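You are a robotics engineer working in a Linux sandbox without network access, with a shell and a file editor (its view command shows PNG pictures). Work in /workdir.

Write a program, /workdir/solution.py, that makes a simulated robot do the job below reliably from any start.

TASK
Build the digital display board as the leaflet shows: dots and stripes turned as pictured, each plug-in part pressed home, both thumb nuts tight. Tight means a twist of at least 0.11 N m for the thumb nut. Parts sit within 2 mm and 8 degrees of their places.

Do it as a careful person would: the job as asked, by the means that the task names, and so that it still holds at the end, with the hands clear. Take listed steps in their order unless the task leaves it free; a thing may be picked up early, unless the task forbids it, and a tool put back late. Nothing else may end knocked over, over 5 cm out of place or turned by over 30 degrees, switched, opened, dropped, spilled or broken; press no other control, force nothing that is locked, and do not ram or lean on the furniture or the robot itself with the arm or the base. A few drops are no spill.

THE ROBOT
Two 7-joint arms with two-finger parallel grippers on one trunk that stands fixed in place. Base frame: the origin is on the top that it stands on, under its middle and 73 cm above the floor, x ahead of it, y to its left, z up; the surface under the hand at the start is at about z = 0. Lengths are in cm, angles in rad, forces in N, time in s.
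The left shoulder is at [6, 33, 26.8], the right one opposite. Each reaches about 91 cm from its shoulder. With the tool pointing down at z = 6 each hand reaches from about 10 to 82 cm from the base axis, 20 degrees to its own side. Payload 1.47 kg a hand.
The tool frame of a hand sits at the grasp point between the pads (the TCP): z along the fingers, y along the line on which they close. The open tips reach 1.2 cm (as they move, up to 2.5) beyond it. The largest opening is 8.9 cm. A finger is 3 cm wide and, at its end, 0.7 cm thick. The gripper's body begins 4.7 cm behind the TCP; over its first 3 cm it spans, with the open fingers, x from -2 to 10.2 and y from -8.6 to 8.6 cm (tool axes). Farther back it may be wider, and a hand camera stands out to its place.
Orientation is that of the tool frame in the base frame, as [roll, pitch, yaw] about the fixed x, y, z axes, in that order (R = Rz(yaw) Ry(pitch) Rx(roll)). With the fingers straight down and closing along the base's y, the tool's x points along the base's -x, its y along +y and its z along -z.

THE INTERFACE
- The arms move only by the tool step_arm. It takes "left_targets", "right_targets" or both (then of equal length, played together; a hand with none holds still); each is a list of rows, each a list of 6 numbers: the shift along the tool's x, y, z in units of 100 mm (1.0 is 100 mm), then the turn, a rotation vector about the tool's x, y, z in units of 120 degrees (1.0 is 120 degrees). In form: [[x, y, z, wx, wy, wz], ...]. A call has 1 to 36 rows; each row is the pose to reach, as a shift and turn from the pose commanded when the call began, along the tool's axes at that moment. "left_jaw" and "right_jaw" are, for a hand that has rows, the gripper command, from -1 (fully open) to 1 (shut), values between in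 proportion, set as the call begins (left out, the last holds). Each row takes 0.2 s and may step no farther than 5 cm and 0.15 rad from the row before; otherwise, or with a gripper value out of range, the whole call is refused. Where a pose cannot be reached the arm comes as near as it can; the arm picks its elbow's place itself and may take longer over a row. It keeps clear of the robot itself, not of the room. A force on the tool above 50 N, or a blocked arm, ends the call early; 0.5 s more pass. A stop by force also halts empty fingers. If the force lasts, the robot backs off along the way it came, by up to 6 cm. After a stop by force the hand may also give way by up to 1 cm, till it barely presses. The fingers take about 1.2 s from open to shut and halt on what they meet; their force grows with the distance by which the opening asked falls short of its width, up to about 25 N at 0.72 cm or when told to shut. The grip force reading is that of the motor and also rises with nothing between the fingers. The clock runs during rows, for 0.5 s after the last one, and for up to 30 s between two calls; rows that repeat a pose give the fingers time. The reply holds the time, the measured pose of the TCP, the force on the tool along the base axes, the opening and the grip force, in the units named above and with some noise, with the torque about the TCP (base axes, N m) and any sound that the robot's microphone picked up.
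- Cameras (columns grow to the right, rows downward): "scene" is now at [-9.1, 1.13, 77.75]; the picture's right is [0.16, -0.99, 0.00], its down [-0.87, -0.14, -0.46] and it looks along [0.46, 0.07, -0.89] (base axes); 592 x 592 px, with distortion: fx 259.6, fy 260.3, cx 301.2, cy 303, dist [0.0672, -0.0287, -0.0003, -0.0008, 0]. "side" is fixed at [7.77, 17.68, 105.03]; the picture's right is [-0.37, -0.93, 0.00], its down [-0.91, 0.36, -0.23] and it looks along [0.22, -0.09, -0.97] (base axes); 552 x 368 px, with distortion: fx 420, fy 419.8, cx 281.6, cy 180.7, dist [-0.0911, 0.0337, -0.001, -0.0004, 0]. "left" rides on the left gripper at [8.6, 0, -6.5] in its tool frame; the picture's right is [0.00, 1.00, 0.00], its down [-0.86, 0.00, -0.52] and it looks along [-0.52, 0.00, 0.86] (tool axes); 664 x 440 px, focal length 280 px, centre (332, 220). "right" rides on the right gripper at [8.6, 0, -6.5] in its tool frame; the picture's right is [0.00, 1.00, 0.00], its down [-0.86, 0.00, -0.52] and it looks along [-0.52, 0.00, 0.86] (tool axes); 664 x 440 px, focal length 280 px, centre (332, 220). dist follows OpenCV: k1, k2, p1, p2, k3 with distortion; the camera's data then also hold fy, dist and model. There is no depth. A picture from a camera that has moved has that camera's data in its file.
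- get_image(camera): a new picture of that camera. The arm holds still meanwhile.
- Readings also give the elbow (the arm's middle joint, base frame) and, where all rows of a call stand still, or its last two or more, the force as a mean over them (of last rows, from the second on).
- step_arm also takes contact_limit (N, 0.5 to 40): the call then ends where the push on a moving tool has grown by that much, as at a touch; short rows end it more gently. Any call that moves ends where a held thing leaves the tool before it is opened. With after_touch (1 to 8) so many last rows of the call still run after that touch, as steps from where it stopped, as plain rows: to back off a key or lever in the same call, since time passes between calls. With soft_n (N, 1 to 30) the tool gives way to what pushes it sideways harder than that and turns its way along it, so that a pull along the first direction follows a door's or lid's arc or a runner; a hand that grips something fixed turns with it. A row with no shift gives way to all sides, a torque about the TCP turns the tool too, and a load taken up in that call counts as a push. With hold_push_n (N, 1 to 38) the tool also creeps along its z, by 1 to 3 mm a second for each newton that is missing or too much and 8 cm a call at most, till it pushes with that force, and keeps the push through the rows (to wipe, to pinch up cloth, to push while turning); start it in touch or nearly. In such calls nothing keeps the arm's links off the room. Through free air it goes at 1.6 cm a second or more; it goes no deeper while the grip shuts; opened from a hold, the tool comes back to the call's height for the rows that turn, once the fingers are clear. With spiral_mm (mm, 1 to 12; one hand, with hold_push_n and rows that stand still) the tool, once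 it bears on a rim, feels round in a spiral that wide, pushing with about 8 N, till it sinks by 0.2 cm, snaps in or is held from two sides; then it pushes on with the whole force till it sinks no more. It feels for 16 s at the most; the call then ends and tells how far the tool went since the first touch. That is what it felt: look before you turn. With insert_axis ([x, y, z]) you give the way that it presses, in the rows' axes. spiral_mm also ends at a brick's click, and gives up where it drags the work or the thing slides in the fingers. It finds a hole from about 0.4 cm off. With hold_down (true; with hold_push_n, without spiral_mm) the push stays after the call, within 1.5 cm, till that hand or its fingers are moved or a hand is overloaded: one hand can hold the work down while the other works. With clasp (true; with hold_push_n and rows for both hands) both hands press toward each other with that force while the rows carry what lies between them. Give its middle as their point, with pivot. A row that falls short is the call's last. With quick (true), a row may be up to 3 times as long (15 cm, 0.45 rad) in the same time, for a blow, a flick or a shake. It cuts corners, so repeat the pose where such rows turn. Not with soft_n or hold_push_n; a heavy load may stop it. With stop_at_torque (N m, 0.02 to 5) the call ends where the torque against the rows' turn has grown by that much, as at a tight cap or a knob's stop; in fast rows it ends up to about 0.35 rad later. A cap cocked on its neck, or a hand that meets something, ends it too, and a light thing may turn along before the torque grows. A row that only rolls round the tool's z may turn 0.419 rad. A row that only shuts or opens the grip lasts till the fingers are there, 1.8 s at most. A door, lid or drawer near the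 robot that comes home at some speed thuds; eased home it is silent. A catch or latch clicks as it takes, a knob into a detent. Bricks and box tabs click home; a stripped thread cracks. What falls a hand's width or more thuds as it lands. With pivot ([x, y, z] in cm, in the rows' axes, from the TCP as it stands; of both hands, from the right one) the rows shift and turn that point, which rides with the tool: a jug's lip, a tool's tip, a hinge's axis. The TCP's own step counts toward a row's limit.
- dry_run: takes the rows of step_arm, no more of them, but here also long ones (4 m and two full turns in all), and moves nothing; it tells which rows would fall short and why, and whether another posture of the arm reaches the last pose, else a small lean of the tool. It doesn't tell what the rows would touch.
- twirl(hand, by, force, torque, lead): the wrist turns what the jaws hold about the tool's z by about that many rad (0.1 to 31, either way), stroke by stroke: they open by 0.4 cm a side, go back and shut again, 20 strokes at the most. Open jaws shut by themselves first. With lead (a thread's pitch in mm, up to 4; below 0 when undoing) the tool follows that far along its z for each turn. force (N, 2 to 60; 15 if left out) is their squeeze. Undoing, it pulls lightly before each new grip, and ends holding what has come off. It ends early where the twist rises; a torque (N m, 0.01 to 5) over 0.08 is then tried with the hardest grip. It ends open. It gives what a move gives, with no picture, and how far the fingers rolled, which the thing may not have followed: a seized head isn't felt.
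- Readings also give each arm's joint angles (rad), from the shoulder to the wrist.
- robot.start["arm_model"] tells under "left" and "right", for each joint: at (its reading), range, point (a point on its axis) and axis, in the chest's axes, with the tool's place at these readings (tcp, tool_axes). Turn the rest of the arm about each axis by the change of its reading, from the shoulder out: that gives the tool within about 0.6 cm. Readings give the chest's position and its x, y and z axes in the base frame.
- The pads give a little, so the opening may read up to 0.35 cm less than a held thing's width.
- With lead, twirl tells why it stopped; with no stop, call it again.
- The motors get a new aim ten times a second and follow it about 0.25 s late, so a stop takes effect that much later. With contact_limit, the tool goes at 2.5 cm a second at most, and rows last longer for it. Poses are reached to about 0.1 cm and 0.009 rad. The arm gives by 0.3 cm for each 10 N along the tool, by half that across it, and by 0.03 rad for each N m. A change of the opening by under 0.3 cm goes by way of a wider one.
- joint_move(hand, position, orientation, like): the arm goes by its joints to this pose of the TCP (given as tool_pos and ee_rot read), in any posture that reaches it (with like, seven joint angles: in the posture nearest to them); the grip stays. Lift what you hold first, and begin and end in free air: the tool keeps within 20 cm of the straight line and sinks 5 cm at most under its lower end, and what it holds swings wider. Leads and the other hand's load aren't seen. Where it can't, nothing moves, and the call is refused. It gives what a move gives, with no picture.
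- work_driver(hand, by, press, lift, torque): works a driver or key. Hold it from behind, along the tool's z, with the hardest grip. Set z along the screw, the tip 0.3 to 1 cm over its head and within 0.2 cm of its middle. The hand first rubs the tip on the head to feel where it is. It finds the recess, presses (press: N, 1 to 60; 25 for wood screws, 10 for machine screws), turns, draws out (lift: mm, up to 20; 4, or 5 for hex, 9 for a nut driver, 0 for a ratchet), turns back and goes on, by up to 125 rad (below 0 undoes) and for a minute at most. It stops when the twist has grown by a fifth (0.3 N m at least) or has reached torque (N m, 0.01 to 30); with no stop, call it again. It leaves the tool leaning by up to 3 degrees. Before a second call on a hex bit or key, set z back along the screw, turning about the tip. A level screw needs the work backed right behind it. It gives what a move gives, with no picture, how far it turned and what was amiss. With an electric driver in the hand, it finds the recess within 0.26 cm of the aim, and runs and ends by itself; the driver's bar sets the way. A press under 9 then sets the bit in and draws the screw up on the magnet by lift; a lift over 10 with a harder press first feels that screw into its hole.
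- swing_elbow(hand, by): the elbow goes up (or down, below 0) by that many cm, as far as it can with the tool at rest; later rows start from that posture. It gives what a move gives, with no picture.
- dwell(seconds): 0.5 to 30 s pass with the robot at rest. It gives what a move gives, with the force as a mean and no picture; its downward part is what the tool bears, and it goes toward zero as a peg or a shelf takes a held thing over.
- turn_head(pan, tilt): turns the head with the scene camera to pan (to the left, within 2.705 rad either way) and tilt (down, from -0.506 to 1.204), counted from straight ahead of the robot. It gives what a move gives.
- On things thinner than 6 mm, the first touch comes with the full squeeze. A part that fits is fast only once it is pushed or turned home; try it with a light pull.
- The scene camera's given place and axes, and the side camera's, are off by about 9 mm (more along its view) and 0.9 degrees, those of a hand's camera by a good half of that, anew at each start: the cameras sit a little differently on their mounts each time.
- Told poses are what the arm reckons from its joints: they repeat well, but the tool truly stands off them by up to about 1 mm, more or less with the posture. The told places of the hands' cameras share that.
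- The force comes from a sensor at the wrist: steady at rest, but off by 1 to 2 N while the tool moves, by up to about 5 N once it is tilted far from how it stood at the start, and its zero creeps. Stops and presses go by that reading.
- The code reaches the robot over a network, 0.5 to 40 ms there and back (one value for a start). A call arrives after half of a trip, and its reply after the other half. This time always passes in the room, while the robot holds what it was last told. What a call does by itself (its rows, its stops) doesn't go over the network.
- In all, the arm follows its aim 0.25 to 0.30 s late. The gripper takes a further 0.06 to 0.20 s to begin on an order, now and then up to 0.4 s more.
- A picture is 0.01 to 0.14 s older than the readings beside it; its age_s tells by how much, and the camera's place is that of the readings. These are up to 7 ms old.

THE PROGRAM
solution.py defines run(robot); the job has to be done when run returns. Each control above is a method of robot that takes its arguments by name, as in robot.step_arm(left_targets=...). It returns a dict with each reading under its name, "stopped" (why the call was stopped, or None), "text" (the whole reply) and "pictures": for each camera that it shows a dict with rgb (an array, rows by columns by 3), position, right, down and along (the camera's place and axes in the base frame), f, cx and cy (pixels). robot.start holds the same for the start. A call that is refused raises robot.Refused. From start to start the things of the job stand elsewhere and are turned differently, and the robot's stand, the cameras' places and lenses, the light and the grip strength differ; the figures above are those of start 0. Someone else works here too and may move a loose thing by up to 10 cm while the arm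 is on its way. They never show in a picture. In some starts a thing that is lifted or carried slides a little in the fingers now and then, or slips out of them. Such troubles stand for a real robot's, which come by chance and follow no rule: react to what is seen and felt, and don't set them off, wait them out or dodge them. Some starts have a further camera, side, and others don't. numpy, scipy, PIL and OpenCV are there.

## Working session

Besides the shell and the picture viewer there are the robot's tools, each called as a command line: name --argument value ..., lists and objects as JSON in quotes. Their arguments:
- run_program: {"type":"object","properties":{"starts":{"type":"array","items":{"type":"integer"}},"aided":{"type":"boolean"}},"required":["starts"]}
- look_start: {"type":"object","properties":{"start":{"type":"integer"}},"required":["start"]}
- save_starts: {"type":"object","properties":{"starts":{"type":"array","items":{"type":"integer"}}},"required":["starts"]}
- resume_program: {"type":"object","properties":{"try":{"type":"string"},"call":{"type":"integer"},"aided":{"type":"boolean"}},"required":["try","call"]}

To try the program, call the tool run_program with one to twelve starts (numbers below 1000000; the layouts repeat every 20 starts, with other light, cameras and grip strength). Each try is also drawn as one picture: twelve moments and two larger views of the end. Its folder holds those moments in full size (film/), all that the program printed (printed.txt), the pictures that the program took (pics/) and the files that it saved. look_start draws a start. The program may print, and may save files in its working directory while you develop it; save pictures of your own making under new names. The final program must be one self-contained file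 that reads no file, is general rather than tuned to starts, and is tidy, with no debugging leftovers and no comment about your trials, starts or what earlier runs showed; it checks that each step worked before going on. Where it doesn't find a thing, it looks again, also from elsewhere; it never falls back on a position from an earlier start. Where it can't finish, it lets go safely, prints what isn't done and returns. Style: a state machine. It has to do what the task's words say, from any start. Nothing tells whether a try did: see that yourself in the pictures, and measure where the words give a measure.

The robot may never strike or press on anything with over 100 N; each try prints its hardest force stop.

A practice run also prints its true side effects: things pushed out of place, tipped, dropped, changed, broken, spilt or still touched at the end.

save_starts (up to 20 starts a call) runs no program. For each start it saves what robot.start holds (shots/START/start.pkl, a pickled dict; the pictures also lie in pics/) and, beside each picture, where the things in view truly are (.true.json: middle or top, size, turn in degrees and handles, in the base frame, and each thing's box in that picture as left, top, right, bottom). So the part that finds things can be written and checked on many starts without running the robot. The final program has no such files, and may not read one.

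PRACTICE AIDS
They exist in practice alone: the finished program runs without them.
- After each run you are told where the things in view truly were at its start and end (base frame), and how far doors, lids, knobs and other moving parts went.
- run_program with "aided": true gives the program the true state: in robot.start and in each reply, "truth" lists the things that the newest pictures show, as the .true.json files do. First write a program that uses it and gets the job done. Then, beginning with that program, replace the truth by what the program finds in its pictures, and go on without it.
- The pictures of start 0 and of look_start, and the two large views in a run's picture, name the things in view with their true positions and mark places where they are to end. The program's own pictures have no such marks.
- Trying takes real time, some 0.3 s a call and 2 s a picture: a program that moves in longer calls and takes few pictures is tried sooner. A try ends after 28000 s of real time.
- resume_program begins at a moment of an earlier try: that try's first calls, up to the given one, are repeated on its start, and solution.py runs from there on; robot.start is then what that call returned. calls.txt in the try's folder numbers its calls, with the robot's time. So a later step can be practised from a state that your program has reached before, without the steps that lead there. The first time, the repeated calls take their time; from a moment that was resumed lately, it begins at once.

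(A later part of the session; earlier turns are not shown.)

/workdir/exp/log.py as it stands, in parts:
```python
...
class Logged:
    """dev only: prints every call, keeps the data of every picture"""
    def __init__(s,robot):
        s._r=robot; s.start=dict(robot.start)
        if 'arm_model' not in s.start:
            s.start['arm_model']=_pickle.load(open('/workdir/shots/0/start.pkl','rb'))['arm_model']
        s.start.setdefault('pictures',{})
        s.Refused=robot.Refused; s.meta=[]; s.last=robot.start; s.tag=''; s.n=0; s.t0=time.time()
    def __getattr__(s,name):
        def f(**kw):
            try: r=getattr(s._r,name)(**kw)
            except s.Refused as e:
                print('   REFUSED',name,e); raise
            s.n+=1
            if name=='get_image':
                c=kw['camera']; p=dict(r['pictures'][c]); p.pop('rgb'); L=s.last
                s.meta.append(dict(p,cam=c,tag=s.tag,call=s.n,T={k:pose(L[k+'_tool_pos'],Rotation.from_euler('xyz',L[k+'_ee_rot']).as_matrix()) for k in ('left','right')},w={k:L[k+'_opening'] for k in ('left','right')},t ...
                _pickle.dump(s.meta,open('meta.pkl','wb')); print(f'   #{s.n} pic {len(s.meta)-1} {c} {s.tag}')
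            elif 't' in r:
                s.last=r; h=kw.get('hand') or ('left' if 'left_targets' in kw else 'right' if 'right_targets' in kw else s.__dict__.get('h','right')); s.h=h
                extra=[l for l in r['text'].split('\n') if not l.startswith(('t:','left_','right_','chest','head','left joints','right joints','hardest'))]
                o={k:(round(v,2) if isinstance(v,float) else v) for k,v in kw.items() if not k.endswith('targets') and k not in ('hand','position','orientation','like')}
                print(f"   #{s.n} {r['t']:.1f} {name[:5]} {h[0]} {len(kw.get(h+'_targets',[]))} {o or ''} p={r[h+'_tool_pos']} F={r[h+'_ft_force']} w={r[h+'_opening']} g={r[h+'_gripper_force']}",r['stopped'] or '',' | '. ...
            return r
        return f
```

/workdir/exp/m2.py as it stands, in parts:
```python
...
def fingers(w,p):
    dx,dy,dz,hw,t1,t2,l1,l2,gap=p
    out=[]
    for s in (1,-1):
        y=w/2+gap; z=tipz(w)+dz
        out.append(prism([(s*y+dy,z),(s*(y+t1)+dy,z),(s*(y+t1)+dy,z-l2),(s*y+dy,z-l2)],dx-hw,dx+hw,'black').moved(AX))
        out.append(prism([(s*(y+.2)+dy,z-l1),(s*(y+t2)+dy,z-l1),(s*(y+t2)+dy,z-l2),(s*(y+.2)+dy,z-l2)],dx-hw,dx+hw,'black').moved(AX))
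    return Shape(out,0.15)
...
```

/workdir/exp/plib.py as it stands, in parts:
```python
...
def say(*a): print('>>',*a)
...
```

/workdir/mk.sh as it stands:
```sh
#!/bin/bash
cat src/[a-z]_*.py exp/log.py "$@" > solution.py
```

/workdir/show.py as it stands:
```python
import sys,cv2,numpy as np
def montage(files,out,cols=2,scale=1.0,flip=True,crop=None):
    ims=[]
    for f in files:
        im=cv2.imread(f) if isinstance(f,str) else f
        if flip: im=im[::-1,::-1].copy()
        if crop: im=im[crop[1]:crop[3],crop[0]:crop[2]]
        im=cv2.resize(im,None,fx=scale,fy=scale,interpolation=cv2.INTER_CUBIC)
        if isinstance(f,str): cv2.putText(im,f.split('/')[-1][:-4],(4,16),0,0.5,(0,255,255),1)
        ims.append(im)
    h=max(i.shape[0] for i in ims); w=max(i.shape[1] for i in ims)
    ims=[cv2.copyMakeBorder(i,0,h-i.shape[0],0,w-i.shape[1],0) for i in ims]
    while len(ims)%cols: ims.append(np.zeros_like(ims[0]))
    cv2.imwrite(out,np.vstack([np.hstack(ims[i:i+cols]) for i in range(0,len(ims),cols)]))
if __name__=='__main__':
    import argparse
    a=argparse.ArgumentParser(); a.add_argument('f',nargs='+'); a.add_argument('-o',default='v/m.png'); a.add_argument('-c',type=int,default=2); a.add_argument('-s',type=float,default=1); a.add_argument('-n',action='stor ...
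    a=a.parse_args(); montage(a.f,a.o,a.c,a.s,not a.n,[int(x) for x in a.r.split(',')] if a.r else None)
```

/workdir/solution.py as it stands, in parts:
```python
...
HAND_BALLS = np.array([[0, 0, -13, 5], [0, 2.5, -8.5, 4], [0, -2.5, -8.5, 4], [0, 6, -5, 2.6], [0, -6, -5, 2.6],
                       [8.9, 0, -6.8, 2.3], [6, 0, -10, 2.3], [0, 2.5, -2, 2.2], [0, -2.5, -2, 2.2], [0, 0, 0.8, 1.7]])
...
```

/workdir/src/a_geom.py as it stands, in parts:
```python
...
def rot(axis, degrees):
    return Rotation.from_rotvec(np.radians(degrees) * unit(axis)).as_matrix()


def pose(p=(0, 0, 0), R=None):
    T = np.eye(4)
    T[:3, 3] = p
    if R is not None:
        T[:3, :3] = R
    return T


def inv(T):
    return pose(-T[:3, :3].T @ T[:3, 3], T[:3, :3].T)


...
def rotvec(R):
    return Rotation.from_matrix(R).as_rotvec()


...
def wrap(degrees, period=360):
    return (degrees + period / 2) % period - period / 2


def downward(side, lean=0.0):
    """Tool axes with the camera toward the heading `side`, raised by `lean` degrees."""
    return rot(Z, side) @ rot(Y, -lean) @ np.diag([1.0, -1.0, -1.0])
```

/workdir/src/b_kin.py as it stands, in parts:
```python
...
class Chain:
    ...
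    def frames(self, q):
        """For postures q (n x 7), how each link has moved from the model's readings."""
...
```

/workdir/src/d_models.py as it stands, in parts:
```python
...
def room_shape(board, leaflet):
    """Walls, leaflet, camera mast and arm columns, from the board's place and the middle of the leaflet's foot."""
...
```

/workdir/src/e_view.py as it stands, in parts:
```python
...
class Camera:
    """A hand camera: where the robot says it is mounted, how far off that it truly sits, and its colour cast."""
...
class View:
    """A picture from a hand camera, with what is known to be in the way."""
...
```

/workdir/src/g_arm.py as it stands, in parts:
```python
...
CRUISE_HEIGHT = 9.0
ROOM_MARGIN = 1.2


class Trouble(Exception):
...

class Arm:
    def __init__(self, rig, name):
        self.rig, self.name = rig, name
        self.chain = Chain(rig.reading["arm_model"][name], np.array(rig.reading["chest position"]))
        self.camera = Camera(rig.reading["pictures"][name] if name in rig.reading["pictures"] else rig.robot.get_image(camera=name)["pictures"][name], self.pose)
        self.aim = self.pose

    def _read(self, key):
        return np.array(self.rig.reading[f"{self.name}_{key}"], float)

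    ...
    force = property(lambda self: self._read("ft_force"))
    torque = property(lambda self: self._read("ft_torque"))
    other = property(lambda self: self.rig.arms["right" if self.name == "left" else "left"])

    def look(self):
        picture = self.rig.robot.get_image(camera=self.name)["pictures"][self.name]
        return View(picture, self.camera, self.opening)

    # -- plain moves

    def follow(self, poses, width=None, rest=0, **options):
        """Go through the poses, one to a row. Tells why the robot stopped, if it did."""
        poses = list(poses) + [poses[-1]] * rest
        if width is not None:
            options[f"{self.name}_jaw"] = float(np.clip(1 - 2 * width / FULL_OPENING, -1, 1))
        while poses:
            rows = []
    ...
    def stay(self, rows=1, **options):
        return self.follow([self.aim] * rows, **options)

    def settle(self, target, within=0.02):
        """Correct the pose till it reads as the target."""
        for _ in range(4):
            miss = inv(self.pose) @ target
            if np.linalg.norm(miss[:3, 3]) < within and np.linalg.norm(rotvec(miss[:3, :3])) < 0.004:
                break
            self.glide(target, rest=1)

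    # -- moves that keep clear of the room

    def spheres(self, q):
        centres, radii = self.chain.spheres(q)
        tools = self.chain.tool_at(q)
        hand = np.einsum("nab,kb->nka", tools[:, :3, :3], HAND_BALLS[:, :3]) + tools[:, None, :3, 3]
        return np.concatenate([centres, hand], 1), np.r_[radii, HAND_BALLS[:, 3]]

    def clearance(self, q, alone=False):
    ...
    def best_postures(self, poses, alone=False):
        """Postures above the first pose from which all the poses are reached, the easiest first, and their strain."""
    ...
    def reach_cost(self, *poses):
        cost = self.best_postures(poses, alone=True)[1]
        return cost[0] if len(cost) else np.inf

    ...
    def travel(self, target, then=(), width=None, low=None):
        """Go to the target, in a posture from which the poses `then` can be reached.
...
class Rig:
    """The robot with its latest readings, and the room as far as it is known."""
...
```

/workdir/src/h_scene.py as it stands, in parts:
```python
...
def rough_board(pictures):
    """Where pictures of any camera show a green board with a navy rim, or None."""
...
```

```bash
cd /workdir && python3 - <<'E'
s=open('src/g_arm.py').read()
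old=s[s.index('    def look(self):'):s.index('    # -- plain moves')]
new='''    def look(self):
        picture = self.rig.robot.get_image(camera=self.name)["pictures"][self.name]
        return View(picture, self.camera, self.opening, self.balls_in_sight(), self.held)

    def balls_in_sight(self):
        """Spheres (x, y, z, radius) round what the camera may see of the arms."""
        centres, radii = self.spheres(self.joints)
        others, _ = self.other.spheres(self.other.joints)
        return np.vstack([np.c_[centres[0], radii][:-len(HAND_BALLS) - 4], np.c_[others[0], radii + 1.5]])

'''
s=s.replace(old,new)
old=s[s.index('    def settle('):s.index('    # -- moves that keep clear')]
s=s.replace(old,'')
s=s.replace('''        self.camera = Camera(rig.reading["pictures"][name] if name in rig.reading["pictures"] else rig.robot.get_image(camera=name)["pictures"][name], self.pose)
        self.aim = self.pose
''','''        self.camera = Camera(rig.reading["pictures"][name], self.pose)
        self.aim = self.pose
        self.held = None
''')
s=s.replace('''class Arm:
''','''def looking(point, distance, side, lean, off=0.0):
    """The tool pose whose camera sees the point from that distance, `off` degrees from its axis away from the fingers."""
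    R = downward(side, lean)
    ray = R @ rot(Y, off - CAMERA_TILT) @ Z
    return pose(np.asarray(point) - distance * ray - R @ CAMERA_PLACE, R)


class Arm:
''').replace('''ROOM_MARGIN = 1.2
''','''ROOM_MARGIN = 1.2
CAMERA_PLACE, CAMERA_TILT = np.array([8.6, 0, -6.4]), 31.2
''')
open('src/g_arm.py','w').write(s)
s=open('exp/log.py').read()
s=s.replace("truth=r.get('truth')))","q={k:L[k+'_joint angles'] for k in ('left','right')},truth=r.get('truth')))")
s=s.replace("        s.start.setdefault('pictures',{})\n","""        s.start['pictures']=dict(s.start.get('pictures') or {})
        for k in ('left','right'):
            if k not in s.start['pictures']: s.start['pictures'][k]=robot.get_image(camera=k)['pictures'][k]
        _pickle.dump({k:v for k,v in s.start.items()},open('start.pkl','wb'))
""")
s=s.replace("extra=[l","s.lines=getattr(s,'lines',0) if False else 0; extra=[l") if False else s
s=s.replace("print(f'   #{s.n} pic","s.say(f'   #{s.n} pic").replace('''print(f"   #{s.n} {r['t']''','''s.say(f"   #{s.n} {r['t']''').replace("print('   REFUSED'","s.say('   REFUSED'")
s=s.replace("    def __getattr__","    def say(s,*a):\n        with open('log.txt','a') as f: print(*a,file=f)\n    def __getattr__")
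open('exp/log.py','w').write(s)
E
cat > exp/e7.py <<'E'
def run(robot):
    cv2.setNumThreads(1)
    rb=Logged(robot); rig=Rig(rb); L,R=rig.arms['left'],rig.arms['right']
    B=rough_board(list(rb.start['pictures'].values())); b=B[:3,3]
    rig.room=room_shape(b,[pose([b[0]+14,y,0]) for y in (-42,0,42)])
    def first(a,options,**o):
        options=sorted(((a.reach_cost(T)+np.linalg.norm(rotvec((inv(a.aim)@T)[:3,:3])),i,T) for i,T in enumerate(options)))
        for c,i,T in options[:4]:
            if not np.isfinite(c): break
            try: a.travel(T,**o); return True
            except Trouble as e: print('trouble',e)
        print('none'); return False
    def park(a):
        s=1 if a is L else -1
        first(a,[pose([x,y,26],downward(sd)) for x in (26,30) for y in ((min(39,b[1]+38),) if a is L else (-42,)) for sd in (-30,0,30)],width=0)
    park(R)
    for a,s in ((L,1),(R,-1)):
        T=pose([b[0],b[1],10.5],downward(0)); q=a.best_postures([T])[0][0]
        sides=sorted([0,90,180,270],key=lambda sd:wrap(q[6]+np.radians(sd)*np.sign(a.chain.frames(q[None])[0,6,:3,:3]@a.chain.axes[6])[2],2*np.pi))
        rb.tag='calib'
        for i,sd in enumerate(sides):
            try: a.travel(pose(T[:3,3],downward(sd)),width=8.89 if i<3 else 0); a.stay(3); a.look()
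            except Trouble as e: print('calib trouble',sd,e)
        rb.tag='survey'
        for u,v in ((7,11),(22,11),(37,11),(37,-11),(22,-11),(7,-11)):
            p=[max(17,b[0]+v),b[1]+s*u,0]
            if first(a,[looking(p,22,sd,ln,31-ln) for sd in (-120,-90,-60,60,90,120) for ln in (25,)],width=0): a.look()
        park(a)
    print('done',rig.reading['t'])
E
./mk.sh exp/e7.py; ./py -c "import solution"
```

```text
(no output)
```

run_program --starts '[0,13]' --aided true

```text
start 0: the program ran to its end; ended at 87 s after 54 calls; force stops 0; side effects: none; picture: runs/014_start0/film.png
truly, at the start (base frame, cm): coin cell middle [29.8, -28.6, 2.0], turned -90.0 degrees; red window pane middle [38.8, -23.3, 2.1], turned -90.0 degrees; digit module middle [40.1, 38.7, 0.7], turned 132.0 degrees; digit module middle [30.6, 32.3, 1.8], turned 131.0 degrees; digit module middle [31.3, 44.1, 0.7], turned 129.0 degrees; digit module middle [22.3, 16.5, 0.7], turned 103.0 degrees; colon module middle [46.2, 40.4, 0.7], turned 153.0 degrees; long chip middle [19.3, 21.4, 0.5], turned -153.0 degrees; short chip middle [44.6, 12.4, 0.5], turned 86.0 degrees; blue capacitor middle [25.1, 36.6, 0.7], turned -178.0 degrees; brown capacitor middle [23.9, 9.3, 0.5], turned 118.0 degrees; orange relay middle [31.7, 37.8, 1.0], turned 57.0 degrees; buzzer module middle [45.2, 5.3, 0.8], turned -37.0 degrees; white fuse middle [29.7, -23.7, 2.0], turned -90.0 degrees; red button cap middle [45.7, -14.6, 0.5], turned 132.0 degrees; yellow button cap middle [58.3, -21.4, 0.5], turned 74.0 degrees
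truly, at the end (base frame, cm): coin cell middle [29.8, -28.6, 2.0], turned -90.0 degrees; white spacer middle [18.3, 11.7, 0.9], turned -7.0 degrees; white spacer middle [11.2, -3.2, 0.9], turned -91.0 degrees; red window pane middle [38.8, -23.3, 2.1], turned -90.0 degrees; digit module middle [40.1, 38.7, 0.7], turned 132.0 degrees; digit module middle [30.6, 32.3, 1.8], turned 131.0 degrees; digit module middle [31.3, 44.1, 0.7], turned 129.0 degrees; digit module middle [22.3, 16.5, 0.7], turned 103.0 degrees; colon module middle [46.2, 40.4, 0.7], turned 153.0 degrees; long chip middle [19.3, 21.4, 0.5], turned -153.0 degrees; short chip middle [44.6, 12.4, 0.5], turned 86.0 degrees; blue capacitor middle [25.1, 36.6, 0.7], turned -178.0 degrees; brown capacitor middle [23.9, 9.3, 0.5], turned 118.0 degrees; orange relay middle [31.7, 37.8, 1.0], turned 57.0 degrees; buzzer module middle [45.2, 5.3, 0.8], turned -37.0 degrees; white fuse middle [29.7, -23.7, 2.0], turned -90.0 degrees
done 86.7

start 13: the program ran to its end; ended at 90 s after 57 calls; force stops 0; side effects: none; picture: runs/014_start13/film.png
truly, at the start (base frame, cm): coin cell middle [29.7, -42.3, 2.0], turned -96.0 degrees; white spacer middle [25.0, -43.5, 0.9], turned 173.0 degrees; white spacer middle [24.0, -37.0, 0.9], turned 86.0 degrees; red window pane middle [39.2, -38.0, 2.1], turned -96.0 degrees; digit module middle [43.2, -0.1, 0.7], turned 116.0 degrees; digit module middle [22.0, -11.0, 0.7], turned 119.0 degrees; digit module middle [23.5, 22.7, 0.7], turned 108.0 degrees; digit module middle [25.4, 11.4, 0.7], turned 12.0 degrees; colon module middle [43.0, 9.6, 0.7], turned -8.0 degrees; long chip middle [40.6, 24.5, 0.5], turned -175.0 degrees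; short chip middle [29.0, 20.7, 1.5], turned 159.0 degrees; blue capacitor middle [45.1, 21.0, 0.7], turned -162.0 degrees; brown capacitor middle [22.4, 4.4, 0.5], turned -87.0 degrees; orange relay middle [36.9, 0.1, 1.0], turned 79.0 degrees; buzzer module middle [46.3, -5.1, 0.8], turned -11.0 degrees; white fuse middle [30.2, -37.5, 2.0], turned -96.0 degrees
truly, at the end (base frame, cm): coin cell middle [29.7, -42.3, 2.0], turned -96.0 degrees; white spacer middle [25.0, -43.5, 0.9], turned 173.0 degrees; white spacer middle [24.0, -37.0, 0.9], turned 86.0 degrees; red window pane middle [39.2, -38.0, 2.1], turned -96.0 degrees; digit module middle [43.2, -0.1, 0.7], turned 116.0 degrees; digit module middle [22.0, -11.0, 0.7], turned 119.0 degrees; digit module middle [23.5, 22.7, 0.7], turned 108.0 degrees; digit module middle [25.4, 11.4, 0.7], turned 12.0 degrees; colon module middle [43.0, 9.6, 0.7], turned -8.0 degrees; long chip middle [40.6, 24.5, 0.5], turned -175.0 degrees; short chip middle [29.0, 20.7, 1.5], turned 159.0 degrees; blue capacitor middle [45.1, 21.0, 0.7], turned -162.0 degrees; brown capacitor middle [22.4, 4.4, 0.5], turned -87.0 degrees; orange relay middle [36.9, 0.1, 1.0], turned 79.0 degrees; buzzer module middle [46.3, -5.1, 0.8], turned -11.0 degrees; white fuse middle [30.2, -37.5, 2.0], turned -96.0 degrees
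done 89.8
```

```bash
cd /workdir && cat > dev.py <<'E'
import pickle,glob,cv2,numpy as np,os
def rundir(run,start=None):
    return glob.glob(f'/workdir/runs/{run:03d}_start'+('*' if start is None else str(start)))[0]
def load(run,start=None):
    d=rundir(run,start)
    meta=pickle.load(open(d+'/meta.pkl','rb'))
    files=[f for f in sorted(glob.glob(d+'/pics/*.png'),key=lambda f:int(os.path.basename(f).split('_')[0])) if not os.path.basename(f).startswith('000')]
    files=files[len(files)-len(meta):]
    for m,f in zip(meta,files): m['file']=f; m['rgb']=cv2.imread(f)[:,:,::-1].copy()
    return meta
E
ls runs/014_start13; cut -c1-150 runs/014_start13/log.txt | head -30; ./py - <<'E'
from dev import *
from show import montage
m=load(14,13)
montage([x['file'] for x in m],'v/m.png',4,0.7)
E
```

```text
calls.txt
film
film.png
log.txt
meta.pkl
pics
printed.txt
solution.py
start.pkl
   #1 6.5 step_ r 23 {'right_jaw': 1.0} p=[28.58, -38.68, 27.58] F=[-0.1, 0.3, 0.5] w=0.0 g=22.2  
   #2 8.7 step_ r 8 {'right_jaw': 1.0} p=[25.93, -41.97, 25.99] F=[-0.2, 0.0, 0.2] w=0.0 g=22.5  
   #3 11.5 step_ l 11 {'left_jaw': -1.0} p=[33.52, -12.02, 10.48] F=[0.0, 0.0, 0.2] w=8.89 g=0.1  
   #4 12.7 step_ l 3  p=[33.53, -12.02, 10.51] F=[0.1, -0.1, 0.2] w=8.89 g=0.1  
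   #5 pic 0 left calib
   #6 16.3 step_ l 15 {'left_jaw': -1.0} p=[33.54, -12.03, 10.5] F=[-0.2, -0.1, 0.0] w=8.89 g=0.0  
   #7 17.5 step_ l 3  p=[33.53, -12.05, 10.51] F=[0.0, -0.4, 0.2] w=8.89 g=0.2  
   #8 pic 1 left calib
   #9 21.1 step_ l 15 {'left_jaw': -1.0} p=[33.49, -12.03, 10.56] F=[0.0, 0.0, 0.4] w=8.89 g=0.1  
   #10 22.3 step_ l 3  p=[33.5, -12.04, 10.56] F=[0.0, -0.4, 0.4] w=8.89 g=0.2  
   #11 pic 2 left calib
   #12 25.9 step_ l 15 {'left_jaw': 1.0} p=[33.53, -11.98, 10.48] F=[0.0, -0.3, 0.3] w=0.0 g=22.6  
   #13 27.1 step_ l 3  p=[33.54, -11.99, 10.5] F=[0.0, -0.5, 0.2] w=0.0 g=22.7  
   #14 pic 3 left calib
   #15 29.6 step_ l 9 {'left_jaw': 1.0} p=[42.01, -9.4, 12.55] F=[-0.2, -0.6, 0.7] w=0.0 g=22.4  
   #16 pic 4 left survey
   #17 31.9 step_ l 8 {'left_jaw': 1.0} p=[41.98, 5.65, 12.52] F=[-0.1, -0.3, 0.2] w=0.0 g=23.2  
   #18 pic 5 left survey
   #19 34.2 step_ l 8 {'left_jaw': 1.0} p=[41.98, 20.6, 12.55] F=[0.2, -0.2, 0.1] w=0.0 g=22.8  
   #20 pic 6 left survey
   #21 36.6 joint l 0  p=[22.46, 20.01, 12.51] F=[0.0, -0.6, -0.1] w=0.0 g=22.8  
   #22 37.6 step_ l 2 {'left_jaw': 1.0} p=[22.46, 19.99, 12.52] F=[-0.1, -0.5, 0.0] w=0.0 g=22.8  
   #23 pic 7 left survey
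   #24 39.9 step_ l 8 {'left_jaw': 1.0} p=[22.52, 4.96, 12.57] F=[0.2, -0.4, 0.3] w=0.0 g=22.6  
   #25 pic 8 left survey
   #26 42.1 joint l 0  p=[22.54, -9.97, 12.56] F=[0.3, 0.0, -0.3] w=0.0 g=22.9  
   #27 43.1 step_ l 2 {'left_jaw': 1.0} p=[22.51, -9.97, 12.61] F=[0.1, -0.6, -0.4] w=0.0 g=22.2  
   #28 pic 9 left survey
   #29 46.5 joint l 0  p=[29.99, 25.97, 25.95] F=[-0.2, -0.1, 0.0] w=0.0 g=22.7  
   #30 47.5 step_ l 2 {'left_jaw': 1.0} p=[30.01, 25.95, 25.96] F=[0.1, -0.3, 0.0] w=0.0 g=22.8  
```

View /workdir/v/m.png

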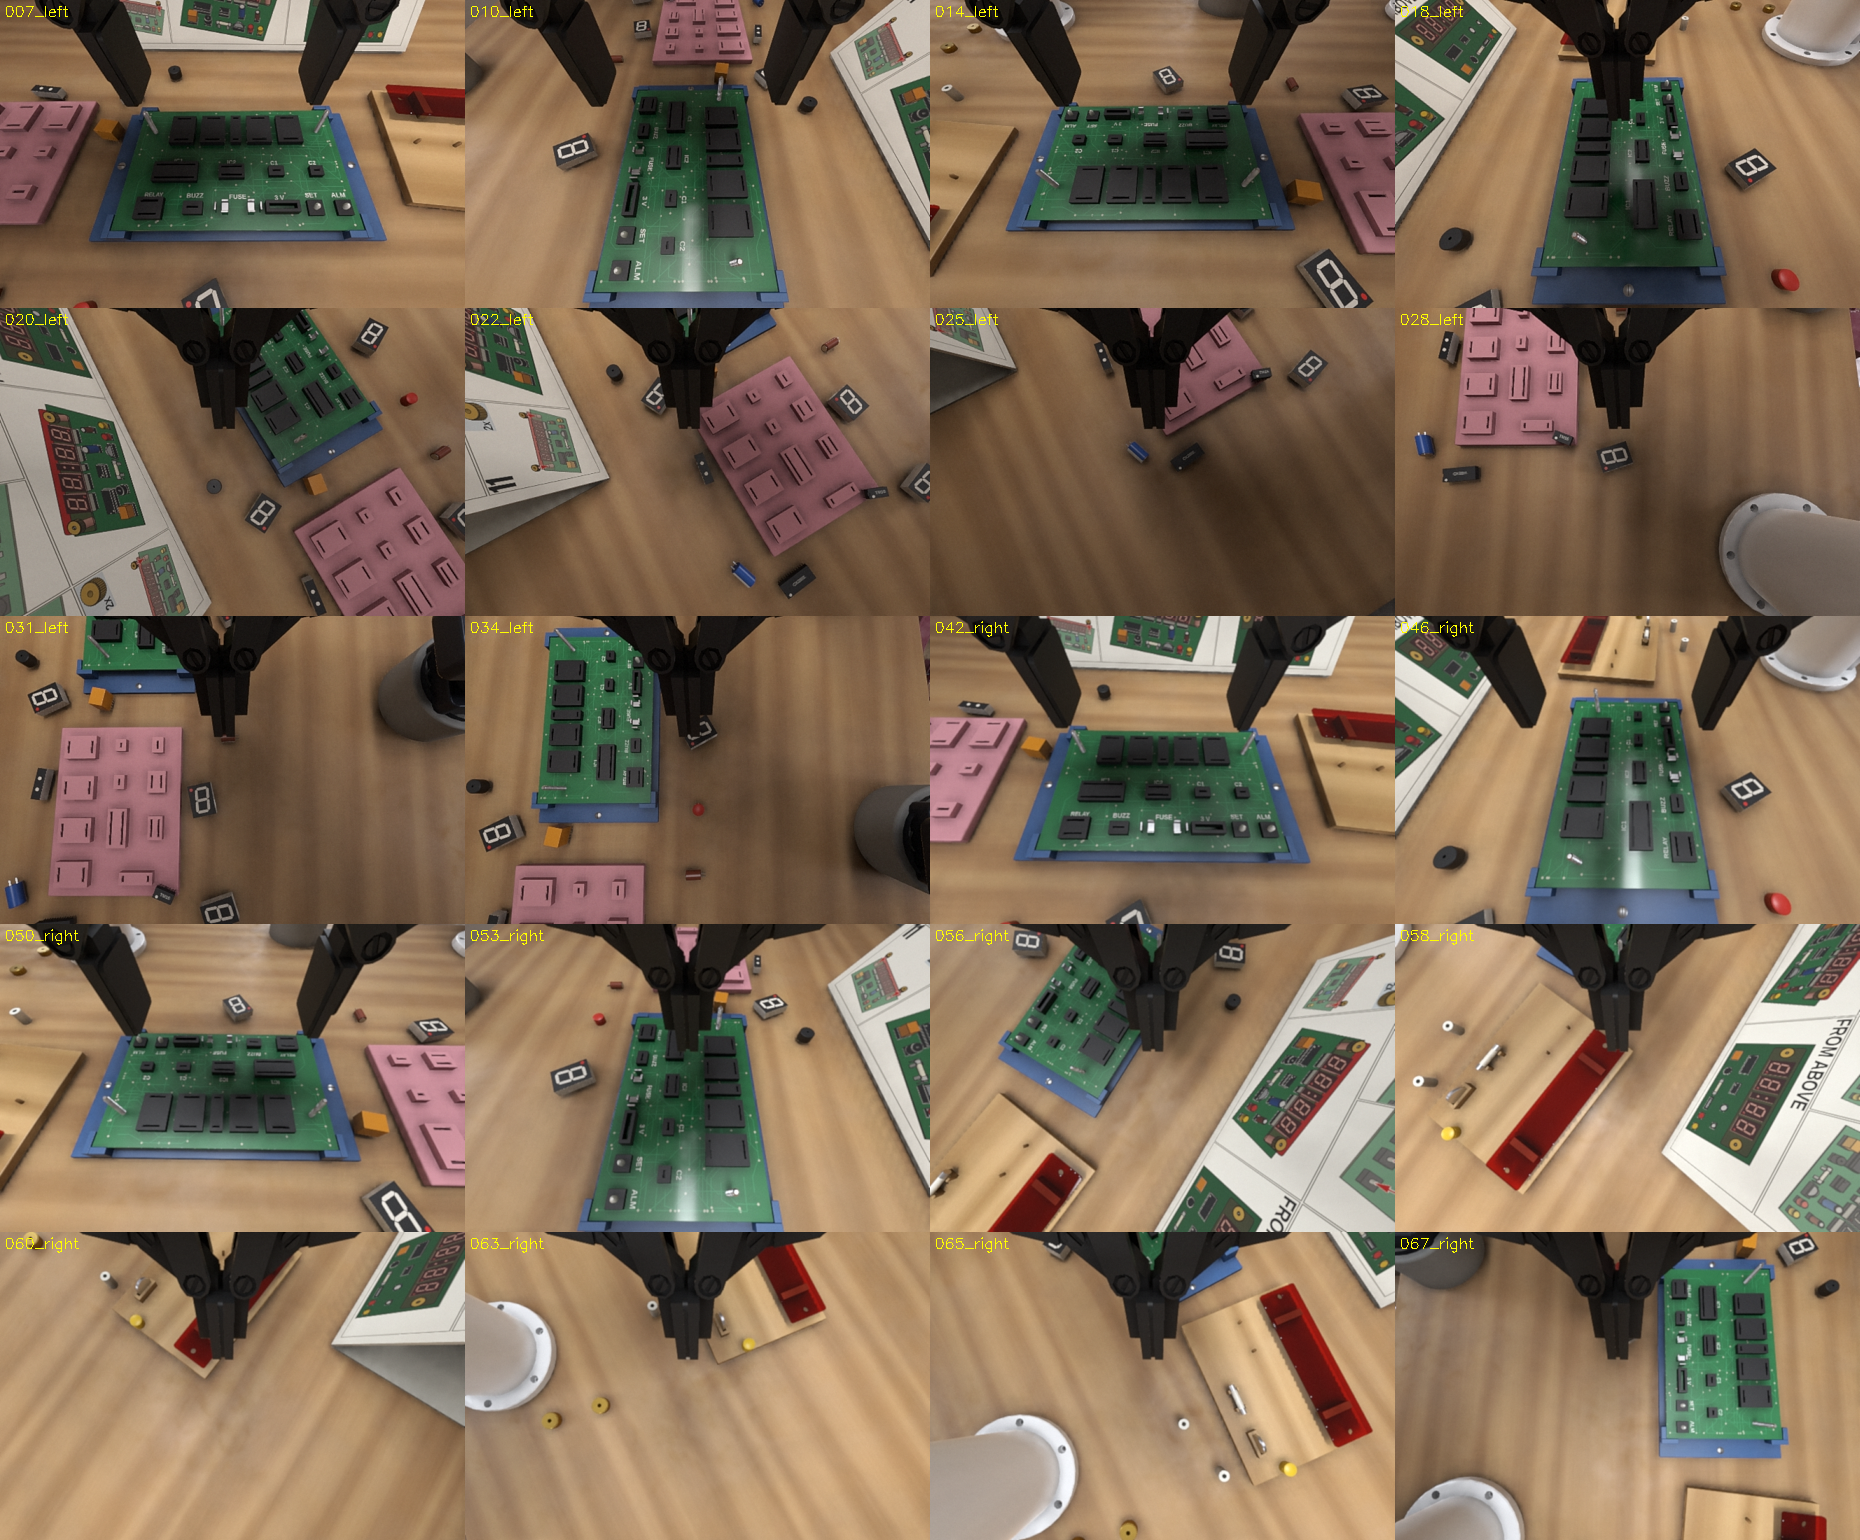

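run_program --starts '[1,2,3,4,5,6,7,8,9]' --aided true

```text
start 1: the program ran to its end; ended at 113 s after 58 calls; force stops 0; side effects: none; picture: runs/015_start1/film.png
truly, at the start (base frame, cm): coin cell middle [24.8, -33.6, 2.0], turned -90.0 degrees; white spacer middle [26.0, -38.9, 0.9], turned -79.0 degrees; white spacer middle [29.4, -42.0, 0.9], turned 77.0 degrees; red window pane middle [33.8, -28.3, 2.1], turned -90.0 degrees; digit module middle [34.1, 33.9, 0.7], turned 66.0 degrees; digit module middle [40.3, 33.0, 0.7], turned -16.0 degrees; digit module middle [40.5, -4.2, 0.7], turned -143.0 degrees; digit module middle [20.7, 24.7, 0.8], turned 116.0 degrees; colon module middle [23.4, 10.5, 0.7], turned -121.0 degrees; long chip middle [35.5, 11.7, 0.8], turned -37.0 degrees; short chip middle [17.5, -8.7, 0.5], turned 46.0 degrees; blue capacitor middle [17.3, 10.0, 0.6], turned 128.0 degrees; brown capacitor middle [14.5, 20.2, 0.5], turned -10.0 degrees; orange relay middle [43.6, 21.7, 1.0], turned 55.0 degrees; buzzer module middle [18.5, 16.6, 0.8], turned 12.0 degrees; white fuse middle [24.7, -28.7, 2.0], turned -90.0 degrees
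truly, at the end (base frame, cm): coin cell middle [24.8, -33.6, 2.0], turned -90.0 degrees; white spacer middle [26.0, -38.9, 0.9], turned -79.0 degrees; white spacer middle [29.4, -42.0, 0.9], turned 77.0 degrees; red window pane middle [33.8, -28.3, 2.1], turned -90.0 degrees; digit module middle [34.1, 33.9, 0.7], turned 66.0 degrees; digit module middle [40.3, 33.0, 0.7], turned -16.0 degrees; digit module middle [40.5, -4.2, 0.7], turned -143.0 degrees; digit module middle [20.7, 24.7, 0.8], turned 116.0 degrees; colon module middle [23.4, 10.5, 0.7], turned -121.0 degrees; long chip middle [35.5, 11.7, 0.8], turned -37.0 degrees; short chip middle [17.5, -8.7, 0.5], turned 46.0 degrees; blue capacitor middle [17.3, 10.0, 0.6], turned 128.0 degrees; brown capacitor middle [14.5, 20.2, 0.5], turned -10.0 degrees; orange relay middle [43.6, 21.7, 1.0], turned 55.0 degrees; buzzer module middle [18.5, 16.6, 0.8], turned 12.0 degrees; white fuse middle [24.7, -28.7, 2.0], turned -90.0 degrees
done 112.7

start 2: the program ran to its end; ended at 99 s after 61 calls; force stops 0; side effects: none; picture: runs/015_start2/film.png
truly, at the start (base frame, cm): coin cell middle [19.8, -38.6, 2.0], turned -90.0 degrees; white spacer middle [33.5, -9.0, 0.9], turned -105.0 degrees; white spacer middle [33.6, -20.2, 0.9], turned -118.0 degrees; red window pane middle [28.8, -33.3, 2.1], turned -90.0 degrees; digit module middle [11.8, 13.6, 0.7], turned -40.0 degrees; digit module middle [32.7, 10.0, 0.9], turned -173.0 degrees; digit module middle [23.8, 14.2, 1.8], turned -176.0 degrees; digit module middle [30.5, 29.4, 0.7], turned 174.0 degrees; colon module middle [17.5, 32.2, 0.7], turned -112.0 degrees; long chip middle [39.4, 18.7, 0.5], turned -15.0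 degrees; short chip middle [13.3, 6.9, 0.5], turned -94.0 degrees; blue capacitor middle [25.1, 28.1, 0.7], turned 84.0 degrees; brown capacitor middle [19.0, -22.3, 0.5], turned 62.0 degrees; orange relay middle [14.3, 19.2, 0.8], turned 59.0 degrees; buzzer module middle [35.5, 4.1, 0.8], turned 94.0 degrees; white fuse middle [19.7, -33.7, 2.0], turned -90.0 degrees
truly, at the end (base frame, cm): coin cell middle [19.8, -38.6, 2.0], turned -90.0 degrees; white spacer middle [33.5, -9.0, 0.9], turned -105.0 degrees; white spacer middle [33.6, -20.2, 0.9], turned -118.0 degrees; red window pane middle [28.8, -33.3, 2.1], turned -90.0 degrees; digit module middle [11.8, 13.6, 0.7], turned -40.0 degrees; digit module middle [32.7, 10.0, 0.9], turned -173.0 degrees; digit module middle [23.8, 14.2, 1.8], turned -176.0 degrees; digit module middle [30.5, 29.4, 0.7], turned 174.0 degrees; colon module middle [17.5, 32.2, 0.7], turned -112.0 degrees; long chip middle [39.4, 18.7, 0.5], turned -15.0 degrees; short chip middle [13.3, 6.9, 0.5], turned -94.0 degrees; blue capacitor middle [25.1, 28.1, 0.7], turned 84.0 degrees; brown capacitor middle [19.0, -22.3, 0.5], turned 62.0 degrees; orange relay middle [14.3, 19.2, 0.8], turned 59.0 degrees; buzzer module middle [35.5, 4.1, 0.8], turned 94.0 degrees; white fuse middle [19.7, -33.7, 2.0], turned -90.0 degrees
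done 98.5

start 3: the program ran to its end; ended at 85 s after 55 calls; force stops 0; side effects: none; picture: runs/015_start3/film.png
truly, at the start (base frame, cm): coin cell middle [19.5, -40.9, 2.0], turned -93.0 degrees; white spacer middle [41.9, -26.2, 0.9], turned 58.0 degrees; white spacer middle [40.0, -31.4, 0.9], turned -131.0 degrees; red window pane middle [28.8, -36.0, 2.1], turned -93.0 degrees; digit module middle [28.1, 21.8, 1.8], turned -40.0 degrees; digit module middle [43.0, -0.4, 0.7], turned -9.0 degrees; digit module middle [21.4, 4.2, 0.7], turned 91.0 degrees; digit module middle [22.2, -4.5, 0.7], turned -155.0 degrees; colon module middle [43.3, 6.1, 0.7], turned -29.0 degrees; long chip middle [36.5, 36.1, 0.5], turned 41.0 degrees; short chip middle [13.2, 16.9, 0.5], turned -46.0 degrees; blue capacitor middle [24.1, 11.1, 0.6], turned 75.0 degrees; brown capacitor middle [42.9, 12.3, 0.5], turned 97.0 degrees; orange relay middle [22.9, 26.4, 1.0], turned 29.0 degrees; buzzer module middle [46.2, -18.1, 0.8], turned 142.0 degrees; white fuse middle [19.7, -36.0, 2.0], turned -93.0 degrees
truly, at the end (base frame, cm): coin cell middle [19.5, -40.9, 2.0], turned -93.0 degrees; white spacer middle [41.9, -26.2, 0.9], turned 58.0 degrees; white spacer middle [40.0, -31.4, 0.9], turned -131.0 degrees; red window pane middle [28.8, -36.0, 2.1], turned -93.0 degrees; digit module middle [28.1, 21.8, 1.8], turned -40.0 degrees; digit module middle [43.0, -0.4, 0.7], turned -9.0 degrees; digit module middle [21.4, 4.2, 0.7], turned 91.0 degrees; digit module middle [22.2, -4.5, 0.7], turned -155.0 degrees; colon module middle [43.3, 6.1, 0.7], turned -29.0 degrees; long chip middle [36.5, 36.1, 0.5], turned 41.0 degrees;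 short chip middle [13.2, 16.9, 0.5], turned -46.0 degrees; blue capacitor middle [24.1, 11.1, 0.6], turned 75.0 degrees; brown capacitor middle [42.9, 12.3, 0.5], turned 97.0 degrees; orange relay middle [22.9, 26.4, 1.0], turned 29.0 degrees; buzzer module middle [46.2, -18.1, 0.8], turned 142.0 degrees; white fuse middle [19.7, -36.0, 2.0], turned -93.0 degrees
done 84.8

start 4: the program ran to its end; ended at 88 s after 55 calls; force stops 0; side effects: none; picture: runs/015_start4/film.png
truly, at the start (base frame, cm): coin cell middle [32.1, -34.5, 2.0], turned -89.0 degrees; white spacer middle [29.0, -41.8, 0.9], turned 47.0 degrees; white spacer middle [16.6, -2.1, 0.9], turned -39.0 degrees; red window pane middle [41.0, -28.9, 2.1], turned -89.0 degrees; digit module middle [24.3, 15.9, 0.9], turned -163.0 degrees; digit module middle [43.8, 18.9, 0.7], turned -71.0 degrees; digit module middle [40.3, 34.0, 0.7], turned -86.0 degrees; digit module middle [20.5, 9.8, 0.7], turned -114.0 degrees; colon module middle [34.3, 32.4, 0.5], turned 73.0 degrees; long chip middle [46.6, 11.1, 0.5], turned -157.0 degrees; short chip middle [44.2, 27.4, 0.5], turned -108.0 degrees; blue capacitor middle [30.3, 36.6, 0.6], turned 62.0 degrees; brown capacitor middle [47.8, -12.3, 0.5], turned -67.0 degrees; orange relay middle [29.7, 11.9, 1.0], turned 179.0 degrees; buzzer module middle [27.5, 32.3, 0.6], turned -120.0 degrees; white fuse middle [31.9, -29.6, 2.0], turned -89.0 degrees
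truly, at the end (base frame, cm): coin cell middle [32.1, -34.5, 2.0], turned -89.0 degrees; white spacer middle [29.0, -41.8, 0.9], turned 47.0 degrees; white spacer middle [16.6, -2.1, 0.9], turned -39.0 degrees; red window pane middle [41.0, -28.9, 2.1], turned -89.0 degrees; digit module middle [24.3, 15.9, 0.9], turned -163.0 degrees; digit module middle [43.8, 18.9, 0.7], turned -71.0 degrees; digit module middle [40.3, 34.0, 0.7], turned -86.0 degrees; digit module middle [20.5, 9.8, 0.7], turned -114.0 degrees; colon module middle [34.3, 32.4, 0.5], turned 73.0 degrees; long chip middle [46.6, 11.1, 0.5], turned -157.0 degrees; short chip middle [44.2, 27.4, 0.5], turned -108.0 degrees; blue capacitor middle [30.3, 36.6, 0.6], turned 62.0 degrees; brown capacitor middle [47.8, -12.3, 0.5], turned -67.0 degrees; orange relay middle [29.7, 11.9, 1.0], turned 179.0 degrees; buzzer module middle [27.5, 32.3, 0.6], turned -120.0 degrees; white fuse middle [31.9, -29.6, 2.0], turned -89.0 degrees
done 87.9

start 5: the program ran to its end; ended at 85 s after 54 calls; force stops 0; side effects: none; picture: runs/015_start5/film.png
truly, at the start (base frame, cm): coin cell middle [22.6, -29.4, 2.0], turned -69.0 degrees; white spacer middle [18.1, -36.8, 0.9], turned -73.0 degrees; white spacer middle [48.0, 3.1, 0.9], turned 129.0 degrees; red window pane middle [29.2, -21.2, 2.1], turned -69.0 degrees; digit module middle [43.6, 20.0, 0.7], turned 5.0 degrees; digit module middle [29.1, 43.2, 0.7], turned 87.0 degrees; digit module middle [43.3, 33.8, 0.7], turned -101.0 degrees; digit module middle [31.4, 16.5, 0.7], turned -107.0 degrees; colon module middle [21.5, 27.5, 0.7], turned -127.0 degrees; long chip middle [23.0, 6.4, 0.5], turned -21.0 degrees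; short chip middle [44.1, 29.0, 0.5], turned 158.0 degrees; blue capacitor middle [27.1, 25.8, 1.4], turned -101.0 degrees; brown capacitor middle [44.8, 43.0, 0.5], turned -25.0 degrees; orange relay middle [41.3, 15.4, 1.0], turned -16.0 degrees; buzzer module middle [42.6, -2.5, 0.8], turned -96.0 degrees; white fuse middle [20.8, -24.8, 2.0], turned -69.0 degrees
truly, at the end (base frame, cm): coin cell middle [22.6, -29.4, 2.0], turned -69.0 degrees; white spacer middle [18.1, -36.8, 0.9], turned -73.0 degrees; white spacer middle [48.0, 3.1, 0.9], turned 129.0 degrees; red window pane middle [29.2, -21.2, 2.1], turned -69.0 degrees; digit module middle [43.6, 20.0, 0.7], turned 5.0 degrees; digit module middle [29.1, 43.2, 0.7], turned 87.0 degrees; digit module middle [43.3, 33.8, 0.7], turned -101.0 degrees; digit module middle [31.4, 16.5, 0.7], turned -107.0 degrees; colon module middle [21.5, 27.5, 0.7], turned -127.0 degrees; long chip middle [23.0, 6.4, 0.5], turned -21.0 degrees; short chip middle [44.1, 29.0, 0.5], turned 158.0 degrees; blue capacitor middle [27.1, 25.8, 1.4], turned -101.0 degrees; brown capacitor middle [44.8, 43.0, 0.5], turned -25.0 degrees; orange relay middle [41.3, 15.4, 1.0], turned -16.0 degrees; buzzer module middle [42.6, -2.5, 0.8], turned -96.0 degrees; white fuse middle [20.8, -24.8, 2.0], turned -69.0 degrees
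done 85.2

start 6: the program ran to its end; ended at 89 s after 56 calls; force stops 0; side effects: none; picture: runs/015_start6/film.png
truly, at the start (base frame, cm): coin cell middle [29.8, -33.6, 2.0], turned -90.0 degrees; white spacer middle [43.3, 9.0, 0.9], turned 133.0 degrees; white spacer middle [13.9, -10.0, 0.9], turned 32.0 degrees; red window pane middle [38.8, -28.2, 2.1], turned -90.0 degrees; digit module middle [22.2, 12.5, 0.7], turned -121.0 degrees; digit module middle [23.6, 21.4, 0.7], turned 125.0 degrees; digit module middle [38.5, 35.2, 0.7], turned -8.0 degrees; digit module middle [28.0, -15.5, 0.7], turned 74.0 degrees; colon module middle [43.6, 24.8, 0.7], turned -50.0 degrees; long chip middle [46.9, -0.4, 0.5], turned -134.0 degrees; short chip middle [21.4, 0.3, 0.5], turned -93.0 degrees; blue capacitor middle [45.2, 30.4, 0.6], turned 48.0 degrees; brown capacitor middle [25.9, 26.9, 0.5], turned 158.0 degrees; orange relay middle [34.4, 33.7, 1.0], turned -178.0 degrees; buzzer module middle [45.4, 4.8, 0.8], turned -146.0 degrees; white fuse middle [29.7, -28.7, 2.0], turned -90.0 degrees
truly, at the end (base frame, cm): coin cell middle [29.8, -33.6, 2.0], turned -90.0 degrees; white spacer middle [43.3, 9.0, 0.9], turned 133.0 degrees; white spacer middle [13.9, -10.0, 0.9], turned 32.0 degrees; red window pane middle [38.8, -28.2, 2.1], turned -90.0 degrees; digit module middle [22.2, 12.5, 0.7], turned -121.0 degrees; digit module middle [23.6, 21.4, 0.7], turned 125.0 degrees; digit module middle [38.5, 35.2, 0.7], turned -8.0 degrees; digit module middle [28.0, -15.5, 0.7], turned 74.0 degrees; colon module middle [43.6, 24.8, 0.7], turned -50.0 degrees; long chip middle [46.9, -0.4, 0.5], turned -134.0 degrees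; short chip middle [21.4, 0.3, 0.5], turned -93.0 degrees; brown capacitor middle [25.9, 26.9, 0.5], turned 158.0 degrees; orange relay middle [34.4, 33.7, 1.0], turned -178.0 degrees; buzzer module middle [45.4, 4.8, 0.8], turned -146.0 degrees; white fuse middle [29.7, -28.7, 2.0], turned -90.0 degrees; red button cap middle [46.4, -27.2, 0.5], turned -17.0 degrees
done 89.0

start 7: the program ran to its end; ended at 104 s after 58 calls; force stops 0; side effects: none; picture: runs/015_start7/film.png
truly, at the start (base frame, cm): coin cell middle [23.7, -42.0, 2.0], turned -89.0 degrees; white spacer middle [35.2, -13.9, 0.9], turned 10.0 degrees; red window pane middle [32.6, -36.5, 2.1], turned -89.0 degrees; digit module middle [33.8, 13.5, 0.7], turned 98.0 degrees; digit module middle [17.0, 5.5, 0.7], turned -70.0 degrees; digit module middle [34.4, 21.5, 0.7], turned -37.0 degrees; digit module middle [16.0, 11.2, 0.7], turned -173.0 degrees; colon module middle [28.9, 7.1, 0.7], turned 94.0 degrees; long chip middle [7.5, 15.1, 0.5], turned 107.0 degrees; short chip middle [13.6, 26.1, 0.5], turned -12.0 degrees; blue capacitor middle [32.9, 6.7, 0.7], turned -76.0 degrees; brown capacitor middle [34.9, -20.4, 0.5], turned 106.0 degrees; orange relay middle [19.6, 25.4, 2.0], turned -158.0 degrees; buzzer module middle [21.3, -19.7, 0.8], turned 22.0 degrees; white fuse middle [23.6, -37.1, 2.0], turned -89.0 degrees; red button cap middle [32.4, -2.7, 0.5], turned 14.0 degrees
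truly, at the end (base frame, cm): coin cell middle [23.7, -42.0, 2.0], turned -89.0 degrees; white spacer middle [35.2, -13.9, 0.9], turned 10.0 degrees; white spacer middle [6.9, -8.7, 0.9], turned -138.0 degrees; red window pane middle [32.6, -36.5, 2.1], turned -89.0 degrees; digit module middle [33.8, 13.5, 0.7], turned 98.0 degrees; digit module middle [17.0, 5.5, 0.7], turned -70.0 degrees; digit module middle [34.4, 21.5, 0.7], turned -37.0 degrees; digit module middle [16.0, 11.2, 0.7], turned -173.0 degrees; colon module middle [28.9, 7.1, 0.7], turned 94.0 degrees; long chip middle [7.5, 15.1, 0.5], turned 107.0 degrees; short chip middle [13.6, 26.1, 0.5], turned -12.0 degrees; blue capacitor middle [32.9, 6.7, 0.7], turned -76.0 degrees; brown capacitor middle [34.9, -20.4, 0.5], turned 106.0 degrees; orange relay middle [19.6, 25.4, 2.0], turned -158.0 degrees; buzzer module middle [21.3, -19.7, 0.8], turned 22.0 degrees; white fuse middle [23.6, -37.1, 2.0], turned -89.0 degrees
done 104.2

start 8: the program ran to its end; ended at 90 s after 55 calls; force stops 0; side effects: none; picture: runs/015_start8/film.png
truly, at the start (base frame, cm): coin cell middle [29.0, -32.7, 2.0], turned -91.0 degrees; white spacer middle [23.0, -12.7, 0.9], turned 95.0 degrees; white spacer middle [19.5, -27.0, 0.9], turned 170.0 degrees; red window pane middle [38.1, -27.5, 2.1], turned -91.0 degrees; digit module middle [29.8, 35.7, 0.7], turned 21.0 degrees; digit module middle [45.8, 34.4, 0.7], turned -178.0 degrees; digit module middle [33.5, 11.7, 0.9], turned 112.0 degrees; digit module middle [43.4, 13.0, 0.7], turned -16.0 degrees; colon module middle [22.3, 0.2, 0.7], turned -79.0 degrees; long chip middle [24.8, 13.6, 0.5], turned -87.0 degrees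; short chip middle [44.4, 18.6, 0.5], turned 90.0 degrees; blue capacitor middle [38.7, 34.5, 0.7], turned -121.0 degrees; brown capacitor middle [23.6, 9.8, 0.5], turned 10.0 degrees; orange relay middle [22.1, 30.0, 1.0], turned -9.0 degrees; buzzer module middle [42.0, -6.6, 0.8], turned 110.0 degrees; white fuse middle [29.0, -27.8, 2.0], turned -91.0 degrees
truly, at the end (base frame, cm): coin cell middle [29.0, -32.7, 2.0], turned -91.0 degrees; white spacer middle [23.0, -12.7, 0.9], turned 95.0 degrees; white spacer middle [19.5, -27.0, 0.9], turned 170.0 degrees; red window pane middle [38.1, -27.5, 2.1], turned -91.0 degrees; digit module middle [29.8, 35.7, 0.7], turned 21.0 degrees; digit module middle [45.8, 34.4, 0.7], turned -178.0 degrees; digit module middle [33.5, 11.7, 0.9], turned 112.0 degrees; digit module middle [43.4, 13.0, 0.7], turned -16.0 degrees; colon module middle [22.3, 0.2, 0.7], turned -79.0 degrees; long chip middle [24.8, 13.6, 0.5], turned -87.0 degrees; short chip middle [44.4, 18.6, 0.5], turned 90.0 degrees; blue capacitor middle [38.7, 34.5, 0.7], turned -121.0 degrees; brown capacitor middle [23.6, 9.8, 0.5], turned 10.0 degrees; orange relay middle [22.1, 30.0, 1.0], turned -9.0 degrees; buzzer module middle [42.0, -6.6, 0.8], turned 110.0 degrees; white fuse middle [29.0, -27.8, 2.0], turned -91.0 degrees
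done 90.1

start 9: the program ran to its end; ended at 116 s after 60 calls; force stops 0; side effects: none; picture: runs/015_start9/film.png
truly, at the start (base frame, cm): coin cell middle [20.9, -34.0, 2.0], turned -93.0 degrees; white spacer middle [37.4, 10.8, 0.9], turned -37.0 degrees; white spacer middle [16.4, -5.4, 0.9], turned 61.0 degrees; red window pane middle [30.2, -29.1, 2.1], turned -93.0 degrees; digit module middle [17.8, 22.2, 0.7], turned 6.0 degrees; digit module middle [20.1, 28.0, 0.7], turned -102.0 degrees; digit module middle [40.8, 24.1, 0.7], turned 13.0 degrees; digit module middle [27.4, 29.4, 1.8], turned -24.0 degrees; colon module middle [39.2, 17.6, 0.7], turned -52.0 degrees; long chip middle [17.1, 8.9, 0.5], turned 5.0 degrees; short chip middle [19.1, -1.8, 0.5], turned -22.0 degrees; blue capacitor middle [34.6, 39.7, 0.7], turned -151.0 degrees; brown capacitor middle [38.4, -2.8, 0.5], turned -90.0 degrees; orange relay middle [24.6, 36.5, 1.0], turned -69.0 degrees; buzzer module middle [28.3, 13.5, 1.8], turned -70.0 degrees; white fuse middle [21.1, -29.1, 2.0], turned -93.0 degrees
truly, at the end (base frame, cm): coin cell middle [20.9, -34.0, 2.0], turned -93.0 degrees; white spacer middle [37.4, 10.8, 0.9], turned -37.0 degrees; white spacer middle [16.4, -5.4, 0.9], turned 61.0 degrees; red window pane middle [30.2, -29.1, 2.1], turned -93.0 degrees; digit module middle [17.8, 22.2, 0.7], turned 6.0 degrees; digit module middle [20.1, 28.0, 0.7], turned -102.0 degrees; digit module middle [40.8, 24.1, 0.7], turned 13.0 degrees; digit module middle [27.4, 29.4, 1.8], turned -24.0 degrees; colon module middle [39.2, 17.6, 0.7], turned -52.0 degrees; long chip middle [17.1, 8.9, 0.5], turned 5.0 degrees; short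 chip middle [19.1, -1.8, 0.5], turned -22.0 degrees; blue capacitor middle [34.6, 39.7, 0.7], turned -151.0 degrees; brown capacitor middle [38.4, -2.8, 0.5], turned -90.0 degrees; orange relay middle [24.6, 36.5, 1.0], turned -69.0 degrees; buzzer module middle [28.3, 13.5, 1.8], turned -70.0 degrees; white fuse middle [21.1, -29.1, 2.0], turned -93.0 degrees
done 116.0
```

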